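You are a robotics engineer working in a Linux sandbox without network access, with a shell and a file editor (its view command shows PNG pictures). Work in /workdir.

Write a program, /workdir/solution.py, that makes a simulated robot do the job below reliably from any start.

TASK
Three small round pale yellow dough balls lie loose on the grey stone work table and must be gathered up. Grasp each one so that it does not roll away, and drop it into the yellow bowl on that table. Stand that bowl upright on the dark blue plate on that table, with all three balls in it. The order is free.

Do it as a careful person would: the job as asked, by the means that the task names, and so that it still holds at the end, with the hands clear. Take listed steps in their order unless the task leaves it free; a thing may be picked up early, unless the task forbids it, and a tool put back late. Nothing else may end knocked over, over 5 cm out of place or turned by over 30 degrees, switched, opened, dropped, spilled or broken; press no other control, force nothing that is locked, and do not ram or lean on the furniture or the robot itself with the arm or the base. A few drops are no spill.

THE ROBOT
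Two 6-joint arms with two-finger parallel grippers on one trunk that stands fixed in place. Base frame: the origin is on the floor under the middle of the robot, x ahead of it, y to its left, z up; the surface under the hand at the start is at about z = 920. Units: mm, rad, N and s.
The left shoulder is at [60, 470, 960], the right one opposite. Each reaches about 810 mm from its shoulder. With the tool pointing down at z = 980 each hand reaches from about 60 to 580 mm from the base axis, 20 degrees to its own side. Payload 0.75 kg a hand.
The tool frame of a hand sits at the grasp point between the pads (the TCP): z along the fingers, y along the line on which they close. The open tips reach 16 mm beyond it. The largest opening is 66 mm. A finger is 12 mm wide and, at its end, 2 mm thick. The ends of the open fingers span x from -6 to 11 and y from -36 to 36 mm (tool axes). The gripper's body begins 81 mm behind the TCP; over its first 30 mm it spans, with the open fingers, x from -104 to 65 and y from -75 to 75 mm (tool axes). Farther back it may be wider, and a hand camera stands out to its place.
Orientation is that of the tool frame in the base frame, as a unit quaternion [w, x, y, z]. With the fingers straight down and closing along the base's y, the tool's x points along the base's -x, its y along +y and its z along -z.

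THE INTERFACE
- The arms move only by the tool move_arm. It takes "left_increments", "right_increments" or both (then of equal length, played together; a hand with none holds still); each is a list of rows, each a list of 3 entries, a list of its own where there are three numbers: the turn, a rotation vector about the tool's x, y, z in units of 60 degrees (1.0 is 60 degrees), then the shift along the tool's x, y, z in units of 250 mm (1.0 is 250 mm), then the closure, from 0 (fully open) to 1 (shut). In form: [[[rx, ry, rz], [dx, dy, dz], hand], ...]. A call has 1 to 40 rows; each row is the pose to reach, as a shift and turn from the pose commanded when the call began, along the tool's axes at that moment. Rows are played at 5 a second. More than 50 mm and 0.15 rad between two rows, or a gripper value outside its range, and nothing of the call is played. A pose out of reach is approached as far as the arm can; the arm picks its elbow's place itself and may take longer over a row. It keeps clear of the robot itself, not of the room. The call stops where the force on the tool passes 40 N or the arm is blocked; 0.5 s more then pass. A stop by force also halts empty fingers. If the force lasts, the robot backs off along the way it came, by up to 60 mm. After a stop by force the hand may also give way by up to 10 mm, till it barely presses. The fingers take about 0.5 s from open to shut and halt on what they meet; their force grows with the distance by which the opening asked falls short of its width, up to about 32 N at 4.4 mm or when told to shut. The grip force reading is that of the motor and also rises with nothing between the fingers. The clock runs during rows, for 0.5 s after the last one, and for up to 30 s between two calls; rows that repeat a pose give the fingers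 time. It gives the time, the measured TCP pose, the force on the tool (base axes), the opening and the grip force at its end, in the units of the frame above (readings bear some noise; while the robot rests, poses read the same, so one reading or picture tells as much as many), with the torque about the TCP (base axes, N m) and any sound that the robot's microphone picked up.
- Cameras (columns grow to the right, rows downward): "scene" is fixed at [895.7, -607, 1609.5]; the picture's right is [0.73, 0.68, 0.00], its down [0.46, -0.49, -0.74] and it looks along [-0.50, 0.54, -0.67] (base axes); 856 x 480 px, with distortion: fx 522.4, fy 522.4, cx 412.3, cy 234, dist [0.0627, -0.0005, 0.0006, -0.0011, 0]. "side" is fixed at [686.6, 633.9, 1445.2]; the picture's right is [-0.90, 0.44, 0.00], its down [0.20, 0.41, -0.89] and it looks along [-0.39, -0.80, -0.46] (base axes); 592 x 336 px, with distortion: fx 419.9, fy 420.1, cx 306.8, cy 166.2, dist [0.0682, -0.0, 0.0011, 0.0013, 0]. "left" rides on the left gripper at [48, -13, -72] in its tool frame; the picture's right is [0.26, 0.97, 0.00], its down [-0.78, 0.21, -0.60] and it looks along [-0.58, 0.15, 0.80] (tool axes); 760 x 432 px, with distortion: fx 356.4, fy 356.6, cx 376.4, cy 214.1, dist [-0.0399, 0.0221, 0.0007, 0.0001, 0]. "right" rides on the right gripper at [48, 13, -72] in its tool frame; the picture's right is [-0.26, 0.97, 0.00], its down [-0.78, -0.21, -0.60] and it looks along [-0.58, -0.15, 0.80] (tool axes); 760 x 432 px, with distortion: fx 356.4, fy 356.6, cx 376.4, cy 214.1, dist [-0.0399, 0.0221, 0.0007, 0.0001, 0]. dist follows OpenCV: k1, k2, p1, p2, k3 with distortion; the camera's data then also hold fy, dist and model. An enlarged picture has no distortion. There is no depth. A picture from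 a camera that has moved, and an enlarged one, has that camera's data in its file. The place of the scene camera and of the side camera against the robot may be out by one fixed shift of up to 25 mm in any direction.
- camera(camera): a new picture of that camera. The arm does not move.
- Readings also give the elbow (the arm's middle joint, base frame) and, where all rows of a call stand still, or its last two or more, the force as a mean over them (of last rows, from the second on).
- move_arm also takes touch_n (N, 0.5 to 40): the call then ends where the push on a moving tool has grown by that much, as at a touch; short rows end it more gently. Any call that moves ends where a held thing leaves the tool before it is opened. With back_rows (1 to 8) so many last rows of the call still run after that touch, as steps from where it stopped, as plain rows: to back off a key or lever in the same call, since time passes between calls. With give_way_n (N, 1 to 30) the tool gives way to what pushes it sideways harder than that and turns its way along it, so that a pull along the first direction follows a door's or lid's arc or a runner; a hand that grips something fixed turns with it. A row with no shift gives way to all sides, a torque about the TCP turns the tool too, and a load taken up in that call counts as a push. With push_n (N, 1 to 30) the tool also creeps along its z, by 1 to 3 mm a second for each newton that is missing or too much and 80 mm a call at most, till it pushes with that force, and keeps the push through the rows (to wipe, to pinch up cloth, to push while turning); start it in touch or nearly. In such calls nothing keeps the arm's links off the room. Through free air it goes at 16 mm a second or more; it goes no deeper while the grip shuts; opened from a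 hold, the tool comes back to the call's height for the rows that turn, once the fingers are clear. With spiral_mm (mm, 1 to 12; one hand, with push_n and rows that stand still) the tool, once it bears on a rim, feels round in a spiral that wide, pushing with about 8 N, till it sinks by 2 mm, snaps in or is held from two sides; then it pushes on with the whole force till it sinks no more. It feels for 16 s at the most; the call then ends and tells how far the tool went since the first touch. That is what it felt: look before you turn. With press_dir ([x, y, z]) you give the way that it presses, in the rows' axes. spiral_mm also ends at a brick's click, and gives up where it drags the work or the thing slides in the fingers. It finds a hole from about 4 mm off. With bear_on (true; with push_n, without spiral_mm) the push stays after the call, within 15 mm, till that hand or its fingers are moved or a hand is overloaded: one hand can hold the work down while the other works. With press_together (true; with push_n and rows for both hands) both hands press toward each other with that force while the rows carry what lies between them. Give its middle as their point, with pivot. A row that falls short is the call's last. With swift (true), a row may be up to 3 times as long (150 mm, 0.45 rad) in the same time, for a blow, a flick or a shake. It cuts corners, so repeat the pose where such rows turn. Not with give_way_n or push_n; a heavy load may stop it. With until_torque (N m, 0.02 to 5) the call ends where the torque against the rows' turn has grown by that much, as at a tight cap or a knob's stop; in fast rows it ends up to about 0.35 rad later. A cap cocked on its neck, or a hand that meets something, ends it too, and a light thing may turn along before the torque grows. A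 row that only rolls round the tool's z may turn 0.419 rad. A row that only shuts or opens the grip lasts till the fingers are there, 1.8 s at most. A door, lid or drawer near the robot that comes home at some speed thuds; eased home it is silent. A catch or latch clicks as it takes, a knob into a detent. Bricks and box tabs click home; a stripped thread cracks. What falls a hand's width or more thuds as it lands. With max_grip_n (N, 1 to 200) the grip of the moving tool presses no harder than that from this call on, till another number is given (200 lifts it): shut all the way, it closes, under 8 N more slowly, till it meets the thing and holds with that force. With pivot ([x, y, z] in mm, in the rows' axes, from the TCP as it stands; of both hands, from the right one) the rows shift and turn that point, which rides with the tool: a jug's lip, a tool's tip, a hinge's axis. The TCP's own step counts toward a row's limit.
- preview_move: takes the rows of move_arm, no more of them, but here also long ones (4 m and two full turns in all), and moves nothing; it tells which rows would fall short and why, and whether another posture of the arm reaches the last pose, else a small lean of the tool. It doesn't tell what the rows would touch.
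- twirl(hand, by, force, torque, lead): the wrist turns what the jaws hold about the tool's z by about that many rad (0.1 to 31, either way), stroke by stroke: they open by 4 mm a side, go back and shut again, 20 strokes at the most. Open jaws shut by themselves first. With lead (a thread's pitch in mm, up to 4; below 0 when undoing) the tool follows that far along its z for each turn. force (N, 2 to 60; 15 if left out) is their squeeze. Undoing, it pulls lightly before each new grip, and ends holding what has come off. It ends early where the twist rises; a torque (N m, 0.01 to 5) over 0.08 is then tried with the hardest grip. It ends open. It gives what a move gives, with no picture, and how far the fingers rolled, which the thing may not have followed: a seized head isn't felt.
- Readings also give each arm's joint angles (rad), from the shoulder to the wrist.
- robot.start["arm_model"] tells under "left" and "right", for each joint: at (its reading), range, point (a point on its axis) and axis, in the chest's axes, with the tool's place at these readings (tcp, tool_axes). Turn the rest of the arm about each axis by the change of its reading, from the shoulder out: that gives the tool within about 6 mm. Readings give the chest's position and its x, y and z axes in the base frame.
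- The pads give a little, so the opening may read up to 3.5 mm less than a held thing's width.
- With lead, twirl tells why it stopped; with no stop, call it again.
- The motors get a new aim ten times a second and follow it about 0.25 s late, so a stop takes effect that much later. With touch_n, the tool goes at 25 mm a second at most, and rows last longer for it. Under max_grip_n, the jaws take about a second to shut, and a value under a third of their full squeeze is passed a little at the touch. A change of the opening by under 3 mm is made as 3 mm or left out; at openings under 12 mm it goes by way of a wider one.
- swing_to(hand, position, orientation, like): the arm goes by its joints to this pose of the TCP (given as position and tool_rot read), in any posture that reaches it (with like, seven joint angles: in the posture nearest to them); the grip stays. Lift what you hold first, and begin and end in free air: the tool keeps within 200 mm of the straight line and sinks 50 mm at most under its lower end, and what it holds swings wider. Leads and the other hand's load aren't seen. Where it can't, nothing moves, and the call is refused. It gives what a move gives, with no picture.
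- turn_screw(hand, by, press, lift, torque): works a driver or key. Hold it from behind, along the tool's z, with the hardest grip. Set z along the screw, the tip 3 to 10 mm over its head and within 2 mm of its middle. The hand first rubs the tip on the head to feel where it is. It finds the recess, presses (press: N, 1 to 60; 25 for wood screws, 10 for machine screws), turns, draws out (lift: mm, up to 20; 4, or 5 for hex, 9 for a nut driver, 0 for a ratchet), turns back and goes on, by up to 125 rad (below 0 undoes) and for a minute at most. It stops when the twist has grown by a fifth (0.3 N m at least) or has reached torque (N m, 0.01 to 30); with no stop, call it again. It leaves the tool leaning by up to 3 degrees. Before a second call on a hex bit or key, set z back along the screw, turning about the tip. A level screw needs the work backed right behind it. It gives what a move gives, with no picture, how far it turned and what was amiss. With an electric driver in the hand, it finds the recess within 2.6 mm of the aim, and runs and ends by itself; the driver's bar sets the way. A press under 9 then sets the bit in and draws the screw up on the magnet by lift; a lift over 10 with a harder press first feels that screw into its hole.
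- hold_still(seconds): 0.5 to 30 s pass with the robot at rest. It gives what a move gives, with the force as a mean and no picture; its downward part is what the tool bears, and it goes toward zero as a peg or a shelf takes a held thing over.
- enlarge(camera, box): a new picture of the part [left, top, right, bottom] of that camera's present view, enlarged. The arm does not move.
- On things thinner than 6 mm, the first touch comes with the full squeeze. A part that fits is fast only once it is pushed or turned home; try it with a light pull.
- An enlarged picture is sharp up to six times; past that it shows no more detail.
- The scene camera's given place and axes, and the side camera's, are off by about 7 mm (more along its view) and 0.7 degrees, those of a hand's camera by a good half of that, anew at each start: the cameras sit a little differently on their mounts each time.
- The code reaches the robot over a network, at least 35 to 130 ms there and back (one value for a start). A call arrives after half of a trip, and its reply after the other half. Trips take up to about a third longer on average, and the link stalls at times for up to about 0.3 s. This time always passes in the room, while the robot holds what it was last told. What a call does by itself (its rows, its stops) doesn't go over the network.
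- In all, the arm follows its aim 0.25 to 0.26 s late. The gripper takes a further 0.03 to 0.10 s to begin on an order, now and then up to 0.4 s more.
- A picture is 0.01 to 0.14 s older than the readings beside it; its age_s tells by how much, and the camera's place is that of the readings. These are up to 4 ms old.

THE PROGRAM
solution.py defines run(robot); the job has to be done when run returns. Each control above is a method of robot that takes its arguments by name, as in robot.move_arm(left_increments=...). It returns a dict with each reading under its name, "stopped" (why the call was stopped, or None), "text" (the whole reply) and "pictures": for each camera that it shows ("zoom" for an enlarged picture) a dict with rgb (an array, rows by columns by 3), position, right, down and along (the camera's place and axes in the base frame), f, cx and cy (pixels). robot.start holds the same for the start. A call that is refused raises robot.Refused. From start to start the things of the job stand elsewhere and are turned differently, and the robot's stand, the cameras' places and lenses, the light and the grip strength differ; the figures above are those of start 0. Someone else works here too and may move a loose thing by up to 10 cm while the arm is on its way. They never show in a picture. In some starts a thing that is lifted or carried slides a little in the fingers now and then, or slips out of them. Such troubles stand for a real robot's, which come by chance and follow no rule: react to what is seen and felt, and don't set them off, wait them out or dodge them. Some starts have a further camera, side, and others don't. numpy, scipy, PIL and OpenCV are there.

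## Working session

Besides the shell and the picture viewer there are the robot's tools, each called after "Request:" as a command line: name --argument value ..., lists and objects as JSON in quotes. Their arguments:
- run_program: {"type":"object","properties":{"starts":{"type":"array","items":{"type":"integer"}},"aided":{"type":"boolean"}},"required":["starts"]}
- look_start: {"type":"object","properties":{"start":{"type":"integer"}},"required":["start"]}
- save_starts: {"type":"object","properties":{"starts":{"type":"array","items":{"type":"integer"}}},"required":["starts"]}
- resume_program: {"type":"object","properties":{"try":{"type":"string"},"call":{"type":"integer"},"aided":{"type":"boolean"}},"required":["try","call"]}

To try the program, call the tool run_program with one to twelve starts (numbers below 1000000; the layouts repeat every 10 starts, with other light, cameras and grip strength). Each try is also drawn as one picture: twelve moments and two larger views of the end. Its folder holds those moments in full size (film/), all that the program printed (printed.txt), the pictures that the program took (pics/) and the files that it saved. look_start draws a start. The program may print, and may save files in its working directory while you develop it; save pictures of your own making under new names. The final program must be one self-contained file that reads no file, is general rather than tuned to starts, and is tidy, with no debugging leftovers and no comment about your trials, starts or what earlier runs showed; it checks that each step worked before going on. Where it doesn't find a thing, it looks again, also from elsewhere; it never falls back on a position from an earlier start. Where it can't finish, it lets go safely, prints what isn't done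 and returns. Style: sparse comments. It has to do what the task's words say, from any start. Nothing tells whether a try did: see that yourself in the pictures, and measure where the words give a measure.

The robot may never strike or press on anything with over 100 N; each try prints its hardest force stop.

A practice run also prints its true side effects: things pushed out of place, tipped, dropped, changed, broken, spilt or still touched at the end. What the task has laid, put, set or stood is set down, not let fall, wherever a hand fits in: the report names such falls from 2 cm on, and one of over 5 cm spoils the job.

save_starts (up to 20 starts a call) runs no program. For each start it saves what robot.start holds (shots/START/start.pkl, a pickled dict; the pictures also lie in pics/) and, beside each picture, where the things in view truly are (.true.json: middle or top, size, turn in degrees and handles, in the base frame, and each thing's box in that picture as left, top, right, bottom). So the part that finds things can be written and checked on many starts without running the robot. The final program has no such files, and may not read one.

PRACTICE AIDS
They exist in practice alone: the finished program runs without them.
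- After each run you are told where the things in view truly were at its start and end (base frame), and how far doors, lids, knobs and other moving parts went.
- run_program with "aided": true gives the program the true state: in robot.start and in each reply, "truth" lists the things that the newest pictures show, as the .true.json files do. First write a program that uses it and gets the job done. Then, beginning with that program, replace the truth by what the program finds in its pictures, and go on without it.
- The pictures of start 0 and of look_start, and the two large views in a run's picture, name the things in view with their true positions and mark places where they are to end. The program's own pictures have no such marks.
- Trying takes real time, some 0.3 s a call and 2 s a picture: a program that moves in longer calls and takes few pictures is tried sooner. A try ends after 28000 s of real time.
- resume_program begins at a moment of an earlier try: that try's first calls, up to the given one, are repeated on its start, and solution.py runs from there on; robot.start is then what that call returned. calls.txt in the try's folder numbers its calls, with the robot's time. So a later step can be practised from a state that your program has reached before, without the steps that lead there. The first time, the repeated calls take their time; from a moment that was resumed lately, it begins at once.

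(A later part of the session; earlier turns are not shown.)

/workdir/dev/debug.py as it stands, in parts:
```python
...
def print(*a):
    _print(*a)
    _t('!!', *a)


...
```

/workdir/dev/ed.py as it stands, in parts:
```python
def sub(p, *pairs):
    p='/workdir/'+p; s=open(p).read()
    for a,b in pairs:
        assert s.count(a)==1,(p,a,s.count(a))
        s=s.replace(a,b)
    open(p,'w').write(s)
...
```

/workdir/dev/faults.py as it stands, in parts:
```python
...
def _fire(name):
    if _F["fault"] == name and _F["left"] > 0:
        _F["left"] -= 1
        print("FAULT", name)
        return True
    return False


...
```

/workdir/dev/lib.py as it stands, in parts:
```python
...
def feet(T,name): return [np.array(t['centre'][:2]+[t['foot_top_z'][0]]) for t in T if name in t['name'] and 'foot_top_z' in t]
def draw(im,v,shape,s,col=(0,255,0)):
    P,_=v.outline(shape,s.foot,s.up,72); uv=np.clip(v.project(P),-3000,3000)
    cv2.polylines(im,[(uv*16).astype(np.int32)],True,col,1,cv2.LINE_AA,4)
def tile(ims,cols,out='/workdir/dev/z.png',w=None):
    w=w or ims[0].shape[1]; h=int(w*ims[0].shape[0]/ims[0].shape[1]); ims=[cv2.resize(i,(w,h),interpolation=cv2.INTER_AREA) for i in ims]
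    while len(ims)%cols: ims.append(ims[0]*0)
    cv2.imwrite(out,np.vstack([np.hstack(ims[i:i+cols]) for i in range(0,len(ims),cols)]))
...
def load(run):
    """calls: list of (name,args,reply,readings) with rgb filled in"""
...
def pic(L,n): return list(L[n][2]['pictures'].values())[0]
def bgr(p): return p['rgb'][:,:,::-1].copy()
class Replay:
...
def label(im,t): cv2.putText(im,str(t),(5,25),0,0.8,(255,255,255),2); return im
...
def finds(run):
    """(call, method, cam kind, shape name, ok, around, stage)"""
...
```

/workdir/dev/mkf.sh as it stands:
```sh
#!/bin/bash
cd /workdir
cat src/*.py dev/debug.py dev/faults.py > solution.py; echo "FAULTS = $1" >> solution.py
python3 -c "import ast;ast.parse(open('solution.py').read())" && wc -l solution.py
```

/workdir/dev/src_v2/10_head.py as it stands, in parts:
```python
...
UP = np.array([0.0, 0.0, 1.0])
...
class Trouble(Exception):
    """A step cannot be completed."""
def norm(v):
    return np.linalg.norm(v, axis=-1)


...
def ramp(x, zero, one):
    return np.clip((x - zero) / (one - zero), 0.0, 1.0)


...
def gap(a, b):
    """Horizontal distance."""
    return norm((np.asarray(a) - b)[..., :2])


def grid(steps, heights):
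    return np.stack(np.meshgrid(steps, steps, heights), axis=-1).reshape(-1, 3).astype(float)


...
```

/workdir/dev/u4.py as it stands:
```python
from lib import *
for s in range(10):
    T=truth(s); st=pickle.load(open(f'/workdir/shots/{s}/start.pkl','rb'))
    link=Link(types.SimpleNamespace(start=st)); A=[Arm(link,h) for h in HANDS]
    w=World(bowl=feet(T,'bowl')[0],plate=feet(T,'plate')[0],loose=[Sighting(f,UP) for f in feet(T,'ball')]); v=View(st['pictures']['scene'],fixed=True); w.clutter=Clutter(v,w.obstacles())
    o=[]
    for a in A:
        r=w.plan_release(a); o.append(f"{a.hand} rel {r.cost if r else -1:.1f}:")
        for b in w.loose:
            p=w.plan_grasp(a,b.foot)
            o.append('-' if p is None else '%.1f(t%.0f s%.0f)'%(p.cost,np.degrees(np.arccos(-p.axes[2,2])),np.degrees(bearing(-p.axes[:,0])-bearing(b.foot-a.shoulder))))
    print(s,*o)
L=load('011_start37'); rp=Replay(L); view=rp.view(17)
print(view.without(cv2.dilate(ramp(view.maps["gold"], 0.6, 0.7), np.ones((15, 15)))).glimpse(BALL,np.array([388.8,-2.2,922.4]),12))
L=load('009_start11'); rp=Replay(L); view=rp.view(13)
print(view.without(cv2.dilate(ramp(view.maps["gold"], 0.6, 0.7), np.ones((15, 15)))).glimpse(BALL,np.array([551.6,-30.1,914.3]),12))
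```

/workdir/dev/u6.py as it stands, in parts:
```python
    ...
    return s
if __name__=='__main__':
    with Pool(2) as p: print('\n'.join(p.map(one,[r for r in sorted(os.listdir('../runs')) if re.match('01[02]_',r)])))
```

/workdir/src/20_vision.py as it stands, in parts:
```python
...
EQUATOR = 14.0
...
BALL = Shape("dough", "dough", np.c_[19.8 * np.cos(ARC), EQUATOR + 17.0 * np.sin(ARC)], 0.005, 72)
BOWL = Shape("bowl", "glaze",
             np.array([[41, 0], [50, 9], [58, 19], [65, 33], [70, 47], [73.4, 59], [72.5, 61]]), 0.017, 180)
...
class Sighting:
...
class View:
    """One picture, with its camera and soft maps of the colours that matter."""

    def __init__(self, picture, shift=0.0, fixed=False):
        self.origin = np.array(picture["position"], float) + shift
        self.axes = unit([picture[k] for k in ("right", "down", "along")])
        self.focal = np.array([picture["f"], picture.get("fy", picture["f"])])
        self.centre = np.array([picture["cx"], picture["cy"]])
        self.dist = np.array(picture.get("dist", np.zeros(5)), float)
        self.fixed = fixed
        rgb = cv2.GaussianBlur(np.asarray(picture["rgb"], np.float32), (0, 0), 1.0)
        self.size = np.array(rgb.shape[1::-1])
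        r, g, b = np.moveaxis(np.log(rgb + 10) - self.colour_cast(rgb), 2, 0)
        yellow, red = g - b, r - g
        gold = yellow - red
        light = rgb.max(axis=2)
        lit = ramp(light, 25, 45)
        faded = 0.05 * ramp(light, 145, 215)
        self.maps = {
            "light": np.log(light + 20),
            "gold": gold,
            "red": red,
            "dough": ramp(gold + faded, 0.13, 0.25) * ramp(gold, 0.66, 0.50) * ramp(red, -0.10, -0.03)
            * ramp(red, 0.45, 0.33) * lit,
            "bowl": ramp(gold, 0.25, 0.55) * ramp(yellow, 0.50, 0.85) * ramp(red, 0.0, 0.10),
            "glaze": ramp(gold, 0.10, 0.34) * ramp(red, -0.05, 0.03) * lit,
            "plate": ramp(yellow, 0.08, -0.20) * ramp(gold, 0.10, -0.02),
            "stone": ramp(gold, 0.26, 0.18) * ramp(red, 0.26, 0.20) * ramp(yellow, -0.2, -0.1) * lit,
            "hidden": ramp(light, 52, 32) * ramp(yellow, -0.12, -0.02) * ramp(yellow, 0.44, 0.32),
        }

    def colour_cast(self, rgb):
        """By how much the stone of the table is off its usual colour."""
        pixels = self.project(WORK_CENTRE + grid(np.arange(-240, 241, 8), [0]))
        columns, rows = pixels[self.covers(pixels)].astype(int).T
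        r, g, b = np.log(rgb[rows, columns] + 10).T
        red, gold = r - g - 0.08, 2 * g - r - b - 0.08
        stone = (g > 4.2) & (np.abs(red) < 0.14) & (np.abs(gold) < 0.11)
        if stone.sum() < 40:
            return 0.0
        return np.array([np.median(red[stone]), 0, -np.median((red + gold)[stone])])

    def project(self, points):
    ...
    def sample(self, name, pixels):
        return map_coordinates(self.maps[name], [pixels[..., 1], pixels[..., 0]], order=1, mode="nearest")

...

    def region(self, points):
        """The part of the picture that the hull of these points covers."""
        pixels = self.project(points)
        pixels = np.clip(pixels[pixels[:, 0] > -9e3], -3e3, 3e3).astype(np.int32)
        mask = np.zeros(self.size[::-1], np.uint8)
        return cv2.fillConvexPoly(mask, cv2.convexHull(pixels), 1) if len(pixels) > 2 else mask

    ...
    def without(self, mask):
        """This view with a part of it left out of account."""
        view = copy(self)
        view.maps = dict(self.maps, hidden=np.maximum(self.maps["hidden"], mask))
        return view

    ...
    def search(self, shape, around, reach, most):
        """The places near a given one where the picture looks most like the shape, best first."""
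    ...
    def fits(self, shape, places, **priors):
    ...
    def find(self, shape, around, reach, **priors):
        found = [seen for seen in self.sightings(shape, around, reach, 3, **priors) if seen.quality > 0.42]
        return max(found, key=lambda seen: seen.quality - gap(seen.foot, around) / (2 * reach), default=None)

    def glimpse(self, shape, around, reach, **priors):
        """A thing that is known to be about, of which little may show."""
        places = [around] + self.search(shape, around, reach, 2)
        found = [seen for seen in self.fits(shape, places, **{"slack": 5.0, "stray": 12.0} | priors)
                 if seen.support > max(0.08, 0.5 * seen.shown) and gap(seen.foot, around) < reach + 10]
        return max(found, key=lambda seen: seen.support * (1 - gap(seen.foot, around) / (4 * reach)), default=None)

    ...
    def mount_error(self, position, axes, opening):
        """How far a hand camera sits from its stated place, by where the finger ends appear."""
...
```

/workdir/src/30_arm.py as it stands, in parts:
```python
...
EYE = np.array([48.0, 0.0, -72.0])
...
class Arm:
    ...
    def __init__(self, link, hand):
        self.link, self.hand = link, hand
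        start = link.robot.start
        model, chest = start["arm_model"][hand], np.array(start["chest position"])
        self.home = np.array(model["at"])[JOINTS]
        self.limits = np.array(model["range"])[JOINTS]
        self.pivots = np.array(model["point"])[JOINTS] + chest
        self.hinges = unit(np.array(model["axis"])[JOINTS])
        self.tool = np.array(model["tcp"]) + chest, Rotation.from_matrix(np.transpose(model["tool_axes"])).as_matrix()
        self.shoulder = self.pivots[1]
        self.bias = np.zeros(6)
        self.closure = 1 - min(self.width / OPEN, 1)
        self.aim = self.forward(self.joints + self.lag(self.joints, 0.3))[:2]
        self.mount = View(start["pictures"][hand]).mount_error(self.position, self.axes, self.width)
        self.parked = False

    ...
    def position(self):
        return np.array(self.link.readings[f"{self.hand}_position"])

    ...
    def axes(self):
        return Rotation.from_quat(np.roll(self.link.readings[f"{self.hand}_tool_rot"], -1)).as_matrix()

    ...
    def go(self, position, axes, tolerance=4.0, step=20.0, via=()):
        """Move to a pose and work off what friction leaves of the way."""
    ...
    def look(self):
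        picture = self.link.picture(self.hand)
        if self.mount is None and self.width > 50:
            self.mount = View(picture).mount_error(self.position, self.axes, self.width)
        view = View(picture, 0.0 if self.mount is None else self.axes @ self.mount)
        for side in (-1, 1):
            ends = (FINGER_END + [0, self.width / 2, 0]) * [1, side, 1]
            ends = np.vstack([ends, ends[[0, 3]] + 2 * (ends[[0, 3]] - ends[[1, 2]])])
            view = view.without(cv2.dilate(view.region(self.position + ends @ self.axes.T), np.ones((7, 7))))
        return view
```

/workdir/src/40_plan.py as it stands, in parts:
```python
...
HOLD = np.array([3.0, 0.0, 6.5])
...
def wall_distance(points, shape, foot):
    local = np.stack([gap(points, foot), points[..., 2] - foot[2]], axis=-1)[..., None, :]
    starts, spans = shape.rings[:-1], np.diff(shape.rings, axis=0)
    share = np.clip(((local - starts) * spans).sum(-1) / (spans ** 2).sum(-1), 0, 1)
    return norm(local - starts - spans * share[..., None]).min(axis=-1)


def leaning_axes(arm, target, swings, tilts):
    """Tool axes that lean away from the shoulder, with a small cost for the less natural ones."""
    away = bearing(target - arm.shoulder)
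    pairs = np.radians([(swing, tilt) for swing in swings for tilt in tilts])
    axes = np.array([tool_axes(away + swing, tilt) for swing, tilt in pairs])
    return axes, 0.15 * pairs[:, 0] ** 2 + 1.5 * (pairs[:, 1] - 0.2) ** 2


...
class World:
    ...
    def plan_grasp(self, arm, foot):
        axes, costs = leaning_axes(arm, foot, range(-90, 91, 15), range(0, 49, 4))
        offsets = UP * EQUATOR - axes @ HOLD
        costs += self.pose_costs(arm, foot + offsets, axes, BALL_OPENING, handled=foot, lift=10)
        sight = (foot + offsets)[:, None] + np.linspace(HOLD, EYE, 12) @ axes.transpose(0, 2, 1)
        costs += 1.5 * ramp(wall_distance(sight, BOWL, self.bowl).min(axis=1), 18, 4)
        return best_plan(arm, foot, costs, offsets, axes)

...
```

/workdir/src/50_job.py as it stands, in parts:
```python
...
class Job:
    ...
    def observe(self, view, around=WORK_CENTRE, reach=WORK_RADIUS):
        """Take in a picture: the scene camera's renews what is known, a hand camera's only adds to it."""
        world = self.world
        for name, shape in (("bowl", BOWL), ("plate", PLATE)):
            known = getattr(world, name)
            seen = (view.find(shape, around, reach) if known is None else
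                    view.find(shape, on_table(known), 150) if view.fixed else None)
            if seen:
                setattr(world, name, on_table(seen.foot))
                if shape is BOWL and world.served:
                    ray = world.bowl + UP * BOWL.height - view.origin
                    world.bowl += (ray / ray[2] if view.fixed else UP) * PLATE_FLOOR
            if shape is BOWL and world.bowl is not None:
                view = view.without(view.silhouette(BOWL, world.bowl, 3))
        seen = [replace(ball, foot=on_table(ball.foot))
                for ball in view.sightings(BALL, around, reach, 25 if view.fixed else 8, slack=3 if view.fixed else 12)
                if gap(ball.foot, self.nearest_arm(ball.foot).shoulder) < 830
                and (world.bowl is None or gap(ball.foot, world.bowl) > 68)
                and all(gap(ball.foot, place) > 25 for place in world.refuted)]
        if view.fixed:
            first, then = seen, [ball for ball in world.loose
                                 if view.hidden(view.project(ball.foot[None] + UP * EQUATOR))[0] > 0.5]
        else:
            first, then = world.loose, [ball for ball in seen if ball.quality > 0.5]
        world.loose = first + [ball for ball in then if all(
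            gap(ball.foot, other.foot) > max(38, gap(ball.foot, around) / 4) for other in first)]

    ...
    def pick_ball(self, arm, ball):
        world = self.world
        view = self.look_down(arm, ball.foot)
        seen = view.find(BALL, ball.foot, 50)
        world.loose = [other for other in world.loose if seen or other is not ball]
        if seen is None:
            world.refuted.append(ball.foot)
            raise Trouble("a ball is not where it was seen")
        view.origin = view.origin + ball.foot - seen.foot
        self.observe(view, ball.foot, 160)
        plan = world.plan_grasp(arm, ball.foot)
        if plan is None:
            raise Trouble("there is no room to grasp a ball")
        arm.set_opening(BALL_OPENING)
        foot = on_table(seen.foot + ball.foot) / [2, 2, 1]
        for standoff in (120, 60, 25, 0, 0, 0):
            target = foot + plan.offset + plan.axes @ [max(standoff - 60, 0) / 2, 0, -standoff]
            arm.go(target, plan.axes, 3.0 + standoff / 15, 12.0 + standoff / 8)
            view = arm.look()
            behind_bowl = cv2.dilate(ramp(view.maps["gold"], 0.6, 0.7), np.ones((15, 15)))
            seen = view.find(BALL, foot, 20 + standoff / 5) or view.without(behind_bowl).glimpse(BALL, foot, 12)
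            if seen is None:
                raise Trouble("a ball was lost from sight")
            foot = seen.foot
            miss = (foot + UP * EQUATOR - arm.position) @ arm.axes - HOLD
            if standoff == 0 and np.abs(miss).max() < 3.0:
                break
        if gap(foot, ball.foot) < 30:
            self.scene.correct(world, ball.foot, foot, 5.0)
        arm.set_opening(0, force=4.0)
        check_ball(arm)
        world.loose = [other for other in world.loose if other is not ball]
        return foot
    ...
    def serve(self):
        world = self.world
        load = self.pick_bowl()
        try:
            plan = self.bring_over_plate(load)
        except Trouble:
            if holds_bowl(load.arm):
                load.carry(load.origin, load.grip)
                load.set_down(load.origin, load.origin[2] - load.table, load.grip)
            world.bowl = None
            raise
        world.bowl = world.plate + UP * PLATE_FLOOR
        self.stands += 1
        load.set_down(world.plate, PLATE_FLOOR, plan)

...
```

```bash
cd /workdir/dev && python3 - <<'EOF'
from ed import *
sub('src/20_vision.py',
("def __init__(self, picture, shift=0.0, fixed=False):","def __init__(self, picture, shift=0.0, fixed=False, cast=None):"),
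("""        r, g, b = np.moveaxis(np.log(rgb + 10) - self.colour_cast(rgb), 2, 0)
""","""        self.cast = self.colour_cast(rgb) if cast is None else cast
        r, g, b = np.moveaxis(np.log(rgb + 10) - self.cast, 2, 0)
"""),
("""        if stone.sum() < 40:
            return 0.0
""","""        if stone.sum() < 40:
            return np.zeros(3)
"""),
("""    def region(self, points):""","""    def yellow_at(self, point):
        return self.sample("glaze", self.project(point + grid([-8, 0, 8], [-5, 5]))).mean() > 0.6

    def region(self, points):"""))
sub('src/30_arm.py',
("""        self.mount = View(start["pictures"][hand]).mount_error(self.position, self.axes, self.width)
""","""        view = View(start["pictures"][hand])
        self.mount, self.casts = view.mount_error(self.position, self.axes, self.width), [view.cast]
"""),
("""        view = View(picture, 0.0 if self.mount is None else self.axes @ self.mount)
""","""        if not self.low:
            self.casts.append(View(picture).cast)
        shift = 0.0 if self.mount is None else self.axes @ self.mount
        view = View(picture, shift, cast=np.median(self.casts, axis=0))
"""))
sub('src/50_job.py',
("""            behind_bowl = cv2.dilate(ramp(view.maps["gold"], 0.6, 0.7), np.ones((15, 15)))
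            seen = view.find(BALL, foot, 20 + standoff / 5) or view.without(behind_bowl).glimpse(BALL, foot, 12)
            if seen is None:
                raise Trouble("a ball was lost from sight")
            foot = seen.foot
""","""            # From close by, the hand's shadow or the bowl's rim may blur the outline of a ball that is still there.
            if seen := view.find(BALL, foot, 20 + standoff / 5):
                foot = seen.foot
            elif standoff > 60 or not view.yellow_at(foot + UP * EQUATOR):
                raise Trouble("a ball was lost from sight")
"""),
("""        world.loose = [other for other in world.loose if seen or other is not ball]
        if seen is None:
""","""        if seen is None or gap(seen.foot, world.bowl) < 55:
            world.loose = [other for other in world.loose if other is not ball]
"""),
("[ball for ball in seen if ball.quality > 0.5]","[ball for ball in seen if ball.quality > 0.65]"))
EOF
cat > u7.py <<'EOF'
from lib import *
from multiprocessing import Pool
def one(run):
    L=load(run); rp=Replay(L); out=[]
    F={n:(around,ok) for n,m,cam,sh,ok,around,stage in finds(run) if m=='find' and cam=='hand' and sh=='ball'}
    for n,(name,args,o,last) in enumerate(L):
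        if name!='camera' or args['camera']=='scene': continue
        h=args['camera']
        if n in F or last[h+'_position'][2]>1120: v=rp.view(n)
        if n in F and last[h+'_position'][2]<1120:
            around,ok=F[n]; s=v.find(BALL,around,25); t=min(feet(o['truth'],'ball'),key=lambda f:gap(f,around),default=np.zeros(3))
            y=v.sample("glaze", v.project(around+UP*14 + grid([-8, 0, 8], [-5, 5]))).mean()
            out.append((run,n,ok,s.quality if s else 0,y,gap(t,around),norm(s.foot-around) if s else -1))
    return out
if __name__=='__main__':
    with Pool(2) as p: R=[r for o in p.map(one,[r for r in sorted(os.listdir('../runs')) if re.match(sys.argv[1],r)]) for r in o]
    print(len(R),np.percentile([r[3] for r in R],[1,3,10,50])*100)
    for r in R:
        if r[3]<0.55 or r[4]<0.7: print(r[0],r[1],r[2],'q %.2f yellow %.2f true gap %.0f d %.1f'%r[3:])
EOF
time timeout 560 python3 u7.py '(009_start11|010_start26|011_start37|012_)'
```

```text
248 [ 0.   0.  57.2 90.2]
009_start11 13 False q 0.00 yellow 0.01 true gap 62 d -1.0
009_start11 25 True q 0.80 yellow 0.67 true gap 9 d 3.6
009_start11 51 True q 0.99 yellow 0.61 true gap 8 d 9.6
009_start11 53 True q 0.99 yellow 0.61 true gap 5 d 2.5
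009_start11 77 True q 0.96 yellow 0.60 true gap 8 d 10.0
009_start11 79 True q 0.96 yellow 0.63 true gap 2 d 0.7
010_start26 12 True q 0.97 yellow 0.60 true gap 4 d 8.6
010_start26 38 False q 0.90 yellow 0.42 true gap 2 d 7.5
010_start26 51 False q 0.92 yellow 0.45 true gap 2 d 8.1
010_start26 64 False q 0.90 yellow 0.48 true gap 2 d 8.1
010_start26 77 True q 0.90 yellow 0.45 true gap 3 d 8.7
010_start26 79 True q 1.00 yellow 0.52 true gap 3 d 3.1
010_start26 103 True q 1.00 yellow 0.44 true gap 2 d 9.4
010_start26 105 True q 1.00 yellow 0.54 true gap 1 d 4.3
010_start26 109 True q 1.00 yellow 0.62 true gap 2 d 1.5
011_start37 11 True q 0.48 yellow 0.83 true gap 2 d 2.9
011_start37 17 False q 0.00 yellow 0.88 true gap 1 d -1.0
011_start37 89 True q 1.00 yellow 0.60 true gap 9 d 5.2
011_start37 91 True q 0.99 yellow 0.57 true gap 15 d 6.0
011_start37 93 True q 1.00 yellow 0.68 true gap 10 d 4.1
012_start100 11 True q 1.00 yellow 0.31 true gap 21 d 23.9
012_start101 68 True q 0.93 yellow 0.63 true gap 5 d 7.0
012_start102 39 True q 0.80 yellow 0.35 true gap 4 d 27.3
012_start102 70 False q 0.50 yellow 0.93 true gap 2 d 6.8
012_start102 72 False q 0.00 yellow 0.89 true gap 3 d -1.0
012_start102 84 True q 0.94 yellow 0.28 true gap 3 d 26.1
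012_start102 118 False q 0.00 yellow 0.86 true gap 3 d -1.0
012_start102 134 False q 0.54 yellow 0.91 true gap 2 d 5.2
012_start102 136 False q 0.00 yellow 0.71 true gap 2 d -1.0
012_start102 164 False q 0.00 yellow 1.00 true gap 34 d -1.0
012_start102 192 False q 0.00 yellow 1.00 true gap 34 d -1.0
012_start102 208 False q 0.54 yellow 0.89 true gap 2 d 5.8
012_start102 220 False q 0.00 yellow 1.00 true gap 4 d -1.0
012_start102 232 False q 0.00 yellow 0.38 true gap 11 d -1.0
012_start102 283 False q 0.00 yellow 0.99 true gap 4 d -1.0
012_start102 292 False q 0.00 yellow 0.73 true gap 11 d -1.0
012_start102 320 False q 0.00 yellow 1.00 true gap 4 d -1.0
012_start102 326 False q 0.00 yellow 0.16 true gap 11 d -1.0
012_start102 344 False q 0.00 yellow 0.88 true gap 3 d -1.0
012_start102 356 False q 0.00 yellow 1.00 true gap 5 d -1.0
012_start102 362 False q 0.00 yellow 0.64 true gap 11 d -1.0
012_start103 12 True q 0.99 yellow 0.57 true gap 10 d 11.3
012_start103 14 False q 0.00 yellow 0.00 true gap 59 d -1.0
012_start103 29 True q 0.83 yellow 0.64 true gap 5 d 5.9
012_start103 33 True q 0.93 yellow 0.68 true gap 2 d 3.2
012_start103 35 True q 1.00 yellow 0.65 true gap 3 d 2.3
012_start103 58 True q 0.97 yellow 0.65 true gap 3 d 6.1
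012_start103 116 True q 0.52 yellow 0.92 true gap 5 d 6.6
012_start104 11 True q 0.86 yellow 0.63 true gap 12 d 14.7
012_start104 40 True q 0.96 yellow 0.52 true gap 8 d 15.4
012_start105 37 True q 0.90 yellow 0.61 true gap 5 d 2.6
012_start106 14 False q 0.00 yellow 0.00 true gap 73 d -1.0
012_start108 41 True q 0.95 yellow 0.67 true gap 7 d 4.2
real	0m22.703s
user	0m41.293s
sys	0m1.317s
```

```bash
cd /workdir/dev && sed -i 's/grid(\[-8, 0, 8\], \[-5, 5\]))).mean() > 0.6/grid([-8, 0, 8], [-5, 5]))).mean() > 0.35/' ../src/20_vision.py && cat > u5.py <<'EOF'
from lib import *
L=load('012_start102'); rp=Replay(L); ims=[]
for n in (5,9,35,60,63): 
    if L[n][0]=='camera': rp.view(n)
for n in (72,218,220,136,344,379):
    if L[n][0]!='camera': n-=1
    v=rp.view(n); im=bgr(pic(L,n)); around=min(feet(L[n][2]['truth'],'ball'),key=lambda f:gap(f,[482,40,0])); print(around,v.cast*100)
    draw(im,v,BALL,Sighting(around,UP),(0,0,255))
    for s in v.fits(BALL,[around]+v.search(BALL,around,30,1)):
        print(n,s.foot,'sup %.2f shown %.2f q %.2f'%(s.support,s.shown,s.quality)); draw(im,v,BALL,s)
    c=tuple(map(float,v.project(around[None]+UP*14)[0]))
    g=cv2.applyColorMap(np.clip(v.maps['gold']/0.8*255,0,255).astype(np.uint8),cv2.COLORMAP_TURBO)
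    ims+=[cv2.getRectSubPix(i,(300,300),c) for i in (im,cv2.cvtColor((v.maps['dough']*255).astype(np.uint8),cv2.COLOR_GRAY2BGR),g)]; label(ims[-3],n)
tile(ims,6,w=270)
EOF
python3 u5.py
```

```text
[482.  40. 920.] [-1.   0.  -4.5]
72 [477.2  33.4 914.2] sup 0.44 shown 0.89 q 0.27
72 [482.8  44.  916.6] sup 0.29 shown 0.75 q 0.13
[482.  40. 920.] [-1.   0.  -4.4]
217 [481.1  41.5 951.1] sup 0.96 shown 1.00 q 0.96
217 [481.2  41.4 950.9] sup 0.97 shown 1.00 q 0.97
[482.  40. 920.] [-1.   0.  -4.4]
220 [470.8  23.7 940.5] sup 0.54 shown 1.00 q 0.28
220 [472.   24.  939.7] sup 0.54 shown 1.00 q 0.28
[482.  40. 920.] [-1.   0.  -4.4]
136 [480.4  40.  912.8] sup 0.39 shown 0.93 q 0.19
136 [480.3  39.5 912.7] sup 0.39 shown 0.89 q 0.19
[482.  40. 920.] [-1.   0.  -4.4]
344 [477.3  35.3 914.6] sup 0.38 shown 0.81 q 0.21
344 [477.3  34.9 914.3] sup 0.38 shown 0.82 q 0.21
[482.  40. 920.] [-1.   0.  -4.4]
379 [477.2  38.6 914.8] sup 0.64 shown 0.94 q 0.73
379 [477.2  38.6 914.8] sup 0.64 shown 0.96 q 0.73
```

View /workdir/dev/z.png

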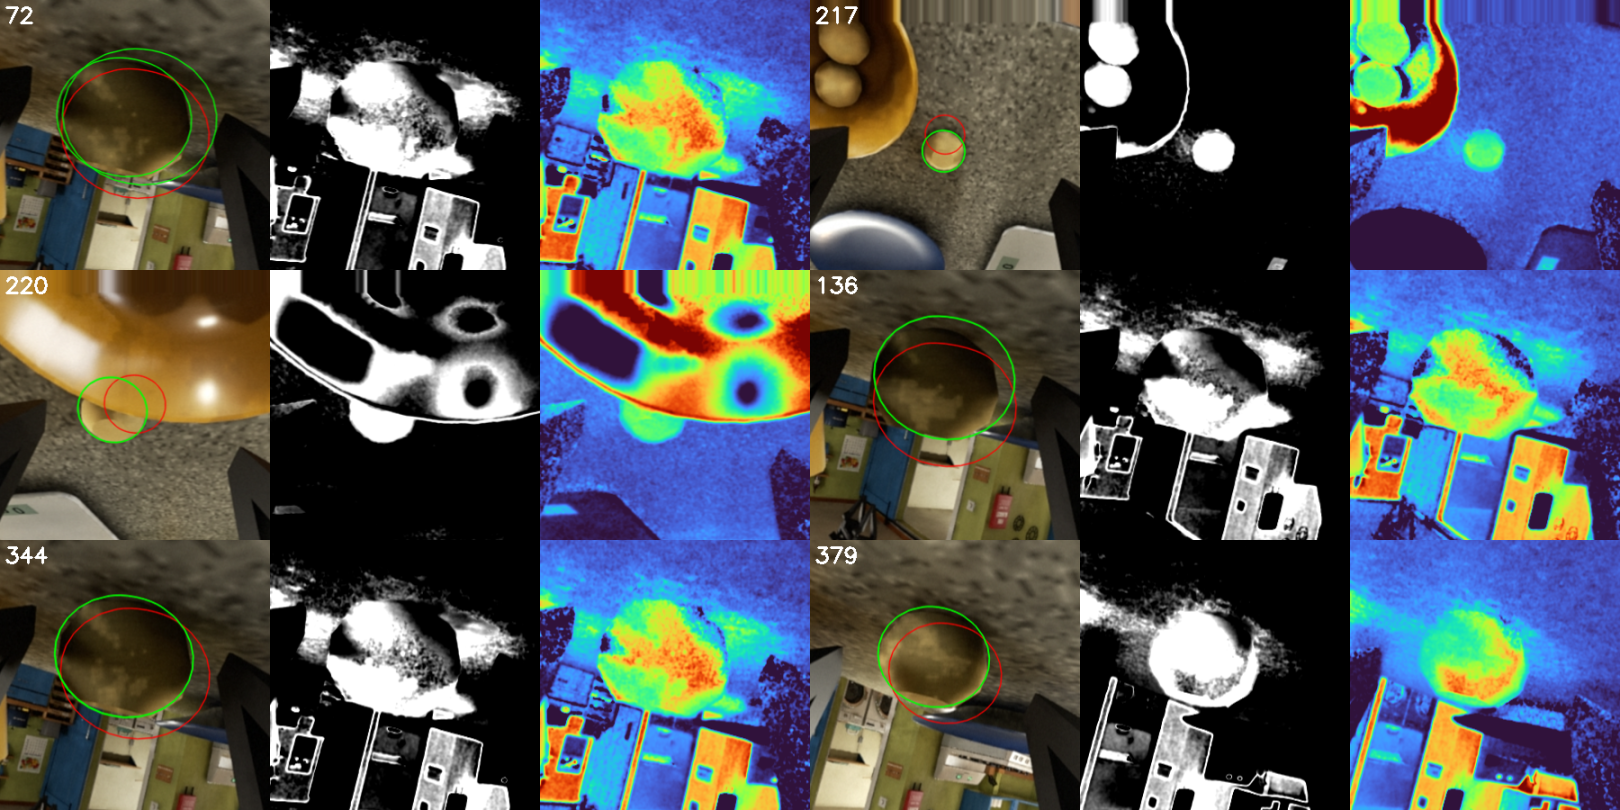

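```bash
cd /workdir/dev && python3 - <<'EOF'
from ed import *
sub('src/40_plan.py',
("""        sight = (foot + offsets)[:, None] + np.linspace(HOLD, EYE, 12) @ axes.transpose(0, 2, 1)
""","""        sights = np.linspace(HOLD, [EYE, EYE + approach(120)], 20).reshape(-1, 3)
        sights = (foot + offsets)[:, None] + sights @ axes.transpose(0, 2, 1)
"""),
("wall_distance(sight, BOWL","wall_distance(sights, BOWL"),
("""def leaning_axes(""",'''def approach(standoff):
    """Where the tool is on its way to a ball, in its own axes; farther off it keeps the ball clear of the fingers."""
    return np.array([max(standoff - 60, 0) / 2, 0, -standoff])


def leaning_axes('''))
sub('src/50_job.py',
("""            target = foot + plan.offset + plan.axes @ [max(standoff - 60, 0) / 2, 0, -standoff]
            arm.go(target, plan.axes, 3.0 + standoff / 15, 12.0 + standoff / 8)
""","""            target = foot + plan.offset + plan.axes @ approach(standoff)
            arm.go(target, plan.axes, 3.0 + standoff / 15, 12.0 + standoff / 8)
"""),
("""        self.stands += 1
""","""        self.stands, self.searches = self.stands + 1, 0
"""))
s=open('faults.py').read()
s+='''
_gather = Job.gather
def _new_gather(self, balls):
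    if len(self.world.inside) == 2 and _fire("serve_early"):
        return self.serve()
    if len(self.world.inside) == 0 and _fire("serve_first"):
        return self.serve()
    _gather(self, balls)
Job.gather = _new_gather
'''
open('faults.py','w').write(s)
EOF
sed -i '/^L=load/,$d' u4.py; python3 u4.py; ./mkf.sh "{0:'serve_first',2:'ball_mid',9:'serve_early',8:'serve_early',6:'ball_mid',5:'ball_mid',4:'ball_mid',1:'ball_mid'}"
```

```text
0 left rel 4.8: 0.0(t16 s0) 0.0(t12 s-0) 1.1(t40 s15) right rel 2.3: - 2.7(t24 s-30) 2.6(t48 s0)
1 left rel 3.7: 1.8(t36 s0) 0.1(t24 s-15) 3.2(t48 s15) right rel 0.3: - 1.7(t8 s15) 0.8(t40 s15)
2 left rel 0.3: 2.6(t28 s45) 0.0(t12 s-0) 0.5(t32 s45) right rel 0.7: - - -
3 left rel 1.8: 1.2(t44 s-30) 0.0(t12 s-15) 0.6(t28 s-15) right rel 0.3: 3.3(t40 s-15) 3.0(t48 s-30) 4.7(t36 s60)
4 left rel 4.8: 2.2(t48 s-15) 1.9(t40 s-15) - right rel 2.4: 3.5(t36 s0) 6.6(t20 s15) 2.8(t48 s15)
5 left rel 3.4: 1.0(t32 s-15) 0.1(t28 s-0) 1.9(t48 s-30) right rel 0.3: - 4.4(t28 s-30) 3.8(t48 s15)
6 left rel 3.8: 0.1(t16 s45) 0.1(t20 s-45) 0.6(t32 s-15) right rel 2.3: 6.0(t48 s30) - -
7 left rel 2.7: 0.0(t20 s0) 0.9(t20 s-30) 0.3(t12 s-30) right rel 0.3: - 2.8(t12 s-0) 1.2(t32 s-0)
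8 left rel 4.4: 0.9(t32 s90) 0.0(t4 s-15) 1.7(t36 s30) right rel 0.3: 1.9(t36 s-15) 0.1(t24 s0) 1.1(t32 s-15)
9 left rel 2.3: 0.1(t28 s0) 0.2(t16 s-60) 0.0(t12 s0) right rel 3.7: - - -
1439 solution.py
```

Request:
run_program --starts '[102,110,119,118,116,115,114,111]' --aided true

```text
start 102: the program ran to its end; ended at 238 s after 159 calls; force stops 0; side effects: none; picture: runs/013_start102/film.png
truly, at the start (base frame, mm): masa ball middle [622.0, 228.0, 935.0], turned -29.0 degrees; egg bowl middle [359.0, 15.0, 950.0], turned 38.0 degrees; masa ball middle [474.0, 144.0, 935.0], turned -12.0 degrees; masa ball middle [583.0, 180.0, 935.0], turned 53.0 degrees; side plate middle [583.0, -143.0, 932.0], turned -33.0 degrees
truly, at the end (base frame, mm): masa ball middle [543.0, -151.0, 953.0], turned -90.0 degrees; egg bowl middle [577.0, -141.0, 959.0], turned 17.0 degrees; masa ball middle [587.0, -168.0, 949.0], turned -57.0 degrees; masa ball middle [564.0, -118.0, 949.0], turned -32.0 degrees; side plate middle [583.0, -143.0, 932.0], turned -33.0 degrees; pasta roller crank middle [665.0, 450.0, 972.0], turned to 0.0 degrees (shut 0.0, open 360.0)
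truly, parts that move: pasta roller crank turns from 0 (shut) to 360 (open) degrees: 0 at the start, 0 to 0 on the way, 0 at the end; front pasta roll turns from 0 (shut) to 360 (open) degrees: 0 at the start, 0 to 0 on the way, 0 at the end; back pasta roll turns from 0 (shut) to 360 (open) degrees: 0 at the start, 0 to 0 on the way, 0 at the end; pasta thickness dial turns from 0 (shut) to 180 (open) degrees: -0 at the start, -0 to -0 on the way, -0 at the end; kitchen scale tare button slides from 0 (shut) to 2 (open) mm: -0 at the start, -0 to -0 on the way, -0 at the end
FAULT ball_mid
Looking again: injected drop.
Looking again: a ball is not where it was seen.

start 110: the program ran to its end; ended at 216 s after 146 calls; force stops 0; side effects: none; picture: runs/013_start110/film.png
truly, at the start (base frame, mm): masa ball middle [514.0, 135.0, 935.0], turned -22.0 degrees; egg bowl middle [336.0, -103.0, 950.0], turned -135.0 degrees; masa ball middle [400.0, 53.0, 935.0], turned -40.0 degrees; masa ball middle [552.0, 30.0, 935.0], turned 136.0 degrees; side plate middle [545.0, -284.0, 932.0], turned 161.0 degrees
truly, at the end (base frame, mm): masa ball middle [519.0, -252.0, 954.0], turned 8.0 degrees; egg bowl middle [535.0, -282.0, 959.0], turned -152.0 degrees; masa ball middle [549.0, -281.0, 949.0], turned -64.0 degrees; masa ball middle [507.0, -301.0, 951.0], turned 128.0 degrees; side plate middle [545.0, -284.0, 932.0], turned 161.0 degrees; pasta roller crank middle [630.0, 344.0, 972.0], turned to 0.0 degrees (shut 0.0, open 360.0)
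truly, parts that move: pasta roller crank turns from 0 (shut) to 360 (open) degrees: 0 at the start, 0 to 0 on the way, 0 at the end; kitchen scale tare button slides from 0 (shut) to 2 (open) mm: -0 at the start, -0 to -0 on the way, -0 at the end; front pasta roll turns from 0 (shut) to 360 (open) degrees: 0 at the start, 0 to 0 on the way, 0 at the end; back pasta roll turns from 0 (shut) to 360 (open) degrees: 0 at the start, 0 to 0 on the way, 0 at the end; pasta thickness dial turns from 0 (shut) to 180 (open) degrees: -0 at the start, -0 to -0 on the way, -0 at the end
FAULT serve_first
Looking again: the bowl is beyond the left arm.

start 119: the program ran to its end; ended at 177 s after 121 calls; force stops 0; side effects: none; picture: runs/013_start119/film.png
truly, at the start (base frame, mm): masa ball middle [612.0, 263.0, 935.0], turned -112.0 degrees; egg bowl middle [364.0, 53.0, 950.0], turned -133.0 degrees; masa ball middle [438.0, 148.0, 935.0], turned 20.0 degrees; masa ball middle [532.0, 248.0, 935.0], turned 26.0 degrees; side plate middle [544.0, -103.0, 932.0], turned 36.0 degrees
truly, at the end (base frame, mm): masa ball middle [535.0, -74.0, 949.0], turned 179.0 degrees; egg bowl middle [542.0, -102.0, 959.0], turned -154.0 degrees; masa ball middle [511.0, -111.0, 952.0], turned -31.0 degrees; masa ball middle [549.0, -124.0, 949.0], turned -26.0 degrees; side plate middle [544.0, -103.0, 932.0], turned 35.0 degrees
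truly, parts that move: pasta roller crank turns from 0 (shut) to 360 (open) degrees: 0 at the start, 0 to 0 on the way, 0 at the end; front pasta roll turns from 0 (shut) to 360 (open) degrees: 0 at the start, 0 to 0 on the way, 0 at the end; back pasta roll turns from 0 (shut) to 360 (open) degrees: 0 at the start, 0 to 0 on the way, 0 at the end; pasta thickness dial turns from 0 (shut) to 180 (open) degrees: -0 at the start, -0 to -0 on the way, -0 at the end; kitchen scale tare button slides from 0 (shut) to 2 (open) mm: -0 at the start, -0 to -0 on the way, -0 at the end
FAULT serve_early

start 118: the program ran to its end; ended at 172 s after 121 calls; force stops 0; side effects: none; picture: runs/013_start118/film.png
truly, at the start (base frame, mm): masa ball middle [383.0, 114.0, 935.0], turned 126.0 degrees; egg bowl middle [381.0, -162.0, 950.0], turned -90.0 degrees; masa ball middle [352.0, 47.0, 935.0], turned 3.0 degrees; masa ball middle [472.0, 6.0, 935.0], turned 115.0 degrees; side plate middle [709.0, -138.0, 932.0], turned -77.0 degrees; back pasta roll middle [435.0, 338.0, 1032.0], turned to 0.0 degrees (shut 0.0, open 360.0); pasta roller crank middle [302.0, 338.0, 972.0], turned to 0.0 degrees (shut 0.0, open 360.0); front pasta roll middle [435.0, 305.0, 1032.0], turned to 0.0 degrees (shut 0.0, open 360.0); pasta thickness dial middle [536.0, 335.0, 1030.0], turned to -0.0 degrees (shut 0.0, open 180.0); pasta dough middle [590.0, 395.0, 928.0], turned 0.0 degrees
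truly, at the end (base frame, mm): masa ball middle [716.0, -176.0, 952.0], turned 41.0 degrees; egg bowl middle [708.0, -144.0, 959.0], turned -109.0 degrees; masa ball middle [680.0, -158.0, 949.0], turned 3.0 degrees; masa ball middle [720.0, -138.0, 949.0], turned 102.0 degrees; side plate middle [709.0, -138.0, 932.0], turned -77.0 degrees; back pasta roll middle [435.0, 338.0, 1032.0], turned to 0.0 degrees (shut 0.0, open 360.0); pasta roller crank middle [302.0, 338.0, 972.0], turned to 0.0 degrees (shut 0.0, open 360.0); front pasta roll middle [435.0, 305.0, 1032.0], turned to 0.0 degrees (shut 0.0, open 360.0); pasta thickness dial middle [536.0, 335.0, 1030.0], turned to -0.0 degrees (shut 0.0, open 180.0); pasta dough middle [590.0, 395.0, 928.0], turned 0.0 degrees
truly, parts that move: back pasta roll turns from 0 (shut) to 360 (open) degrees: 0 at the start, 0 to 0 on the way, 0 at the end; pasta roller crank turns from 0 (shut) to 360 (open) degrees: 0 at the start, 0 to 0 on the way, 0 at the end; front pasta roll turns from 0 (shut) to 360 (open) degrees: 0 at the start, 0 to 0 on the way, 0 at the end; pasta thickness dial turns from 0 (shut) to 180 (open) degrees: -0 at the start, -0 to -0 on the way, -0 at the end; kitchen scale tare button slides from 0 (shut) to 2 (open) mm: -0 at the start, -0 to -0 on the way, -0 at the end
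FAULT serve_early

start 116: the program ran to its end; ended at 317 s after 209 calls; force stops 0; side effects: none; picture: runs/013_start116/film.png
truly, at the start (base frame, mm): masa ball middle [472.0, 99.0, 935.0], turned -40.0 degrees; egg bowl middle [356.0, -60.0, 950.0], turned -35.0 degrees; masa ball middle [521.0, 152.0, 935.0], turned -60.0 degrees; masa ball middle [586.0, 115.0, 935.0], turned 105.0 degrees; side plate middle [562.0, -180.0, 932.0], turned -70.0 degrees
truly, at the end (base frame, mm): masa ball middle [556.0, -204.0, 949.0], turned -133.0 degrees; egg bowl middle [556.0, -182.0, 959.0], turned -61.0 degrees; masa ball middle [564.0, -163.0, 953.0], turned -118.0 degrees; masa ball middle [522.0, -173.0, 952.0], turned 99.0 degrees; side plate middle [562.0, -180.0, 932.0], turned -71.0 degrees
truly, parts that move: pasta roller crank turns from 0 (shut) to 360 (open) degrees: 0 at the start, 0 to 0 on the way, 0 at the end; front pasta roll turns from 0 (shut) to 360 (open) degrees: 0 at the start, 0 to 0 on the way, 0 at the end; back pasta roll turns from 0 (shut) to 360 (open) degrees: 0 at the start, 0 to 0 on the way, 0 at the end; pasta thickness dial turns from 0 (shut) to 180 (open) degrees: -0 at the start, -0 to -0 on the way, -0 at the end; kitchen scale tare button slides from 0 (shut) to 2 (open) mm: -0 at the start, -0 to -0 on the way, -0 at the end
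FAULT ball_mid
Looking again: injected drop.
Looking again: the ball is not in the fingers.
Looking again: the ball is not in the fingers.
Looking again: a ball is not where it was seen.

start 115: the program ran to its end; ended at 231 s after 148 calls; force stops 0; side effects: none; picture: runs/013_start115/film.png
truly, at the start (base frame, mm): masa ball middle [595.0, 144.0, 935.0], turned -60.0 degrees; egg bowl middle [390.0, -118.0, 950.0], turned -39.0 degrees; masa ball middle [473.0, 25.0, 935.0], turned 115.0 degrees; masa ball middle [570.0, 23.0, 935.0], turned 73.0 degrees; side plate middle [586.0, -224.0, 932.0], turned -42.0 degrees
truly, at the end (base frame, mm): masa ball middle [560.0, -238.0, 954.0], turned -77.0 degrees; egg bowl middle [596.0, -233.0, 959.0], turned -66.0 degrees; masa ball middle [605.0, -225.0, 949.0], turned 117.0 degrees; masa ball middle [590.0, -262.0, 951.0], turned 30.0 degrees; side plate middle [586.0, -224.0, 932.0], turned -42.0 degrees
truly, parts that move: kitchen scale tare button slides from 0 (shut) to 2 (open) mm: -0 at the start, -0 to -0 on the way, -0 at the end; front pasta roll turns from 0 (shut) to 360 (open) degrees: 0 at the start, 0 to 0 on the way, 0 at the end; pasta roller crank turns from 0 (shut) to 360 (open) degrees: 0 at the start, 0 to 0 on the way, 0 at the end; back pasta roll turns from 0 (shut) to 360 (open) degrees: 0 at the start, 0 to 0 on the way, 0 at the end; pasta thickness dial turns from 0 (shut) to 180 (open) degrees: -0 at the start, -0 to -0 on the way, -0 at the end
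FAULT ball_mid
Looking again: injected drop.

start 114: the program ran to its end; ended at 201 s after 146 calls; force stops 1, the hardest at 40 N; side effects: none; picture: runs/013_start114/film.png
truly, at the start (base frame, mm): masa ball middle [565.0, -5.0, 935.0], turned 126.0 degrees; egg bowl middle [416.0, -139.0, 950.0], turned 54.0 degrees; masa ball middle [477.0, -23.0, 935.0], turned 119.0 degrees; masa ball middle [623.0, -60.0, 935.0], turned 31.0 degrees; side plate middle [586.0, -308.0, 932.0], turned 165.0 degrees
truly, at the end (base frame, mm): masa ball middle [562.0, -285.0, 953.0], turned 8.0 degrees; egg bowl middle [588.0, -313.0, 959.0], turned 25.0 degrees; masa ball middle [604.0, -286.0, 950.0], turned 104.0 degrees; masa ball middle [589.0, -321.0, 949.0], turned 5.0 degrees; side plate middle [586.0, -308.0, 932.0], turned 165.0 degrees
truly, parts that move: kitchen scale tare button slides from 0 (shut) to 2 (open) mm: -0 at the start, -0 to -0 on the way, -0 at the end; front pasta roll turns from 0 (shut) to 360 (open) degrees: 0 at the start, 0 to 0 on the way, 0 at the end; pasta thickness dial turns from 0 (shut) to 180 (open) degrees: -0 at the start, -0 to -0 on the way, -0 at the end; back pasta roll turns from 0 (shut) to 360 (open) degrees: 0 at the start, 0 to 0 on the way, 0 at the end; pasta roller crank turns from 0 (shut) to 360 (open) degrees: 0 at the start, 0 to 0 on the way, 0 at the end
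FAULT ball_mid
Looking again: injected drop.
Looking again: the bowl slid in the fingers.

start 111: the program ran to its end; ended at 241 s after 177 calls; force stops 0; side effects: none; picture: runs/013_start111/film.png
truly, at the start (base frame, mm): masa ball middle [559.0, 72.0, 935.0], turned 27.0 degrees; egg bowl middle [371.0, -138.0, 950.0], turned -135.0 degrees; masa ball middle [409.0, -18.0, 935.0], turned -125.0 degrees; masa ball middle [554.0, -28.0, 935.0], turned 90.0 degrees; side plate middle [528.0, -277.0, 932.0], turned 153.0 degrees; pasta roller crank middle [665.0, 309.0, 972.0], turned to 0.0 degrees (shut 0.0, open 360.0)
truly, at the end (base frame, mm): masa ball middle [503.0, -283.0, 949.0], turned -30.0 degrees; egg bowl middle [527.0, -282.0, 959.0], turned -159.0 degrees; masa ball middle [544.0, -315.0, 953.0], turned 41.0 degrees; masa ball middle [548.0, -276.0, 949.0], turned 58.0 degrees; side plate middle [528.0, -277.0, 932.0], turned 153.0 degrees; pasta roller crank middle [665.0, 309.0, 972.0], turned to 0.0 degrees (shut 0.0, open 360.0)
truly, parts that move: pasta roller crank turns from 0 (shut) to 360 (open) degrees: 0 at the start, 0 to 0 on the way, 0 at the end; kitchen scale tare button slides from 0 (shut) to 2 (open) mm: -0 at the start, -0 to -0 on the way, -0 at the end; front pasta roll turns from 0 (shut) to 360 (open) degrees: 0 at the start, 0 to 0 on the way, 0 at the end; pasta thickness dial turns from 0 (shut) to 180 (open) degrees: -0 at the start, -0 to -0 on the way, -0 at the end; back pasta roll turns from 0 (shut) to 360 (open) degrees: 0 at the start, 0 to 0 on the way, 0 at the end
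FAULT ball_mid
Looking again: injected drop.
Looking again: the bowl slid in the fingers.
```

```bash
cd /workdir && ls && ls runs | tail -20 && wc -l src/* && cat dev/mk.sh
```

```text
dev
pics
runs
shots
solution.py
src
start0
011_start38
011_start39
012_start100
012_start101
012_start102
012_start103
012_start104
012_start105
012_start106
012_start107
012_start108
012_start109
013_start102
013_start110
013_start111
013_start114
013_start115
013_start116
013_start118
013_start119
   65 src/10_head.py
  357 src/20_vision.py
  246 src/30_arm.py
  160 src/40_plan.py
  421 src/50_job.py
 1249 total
#!/bin/bash
cd /workdir
if [ "$1" = final ]; then cat src/*.py > solution.py; else cat src/*.py dev/debug.py > solution.py; fi
python3 -c "import ast;ast.parse(open('solution.py').read())" && wc -l solution.py
```

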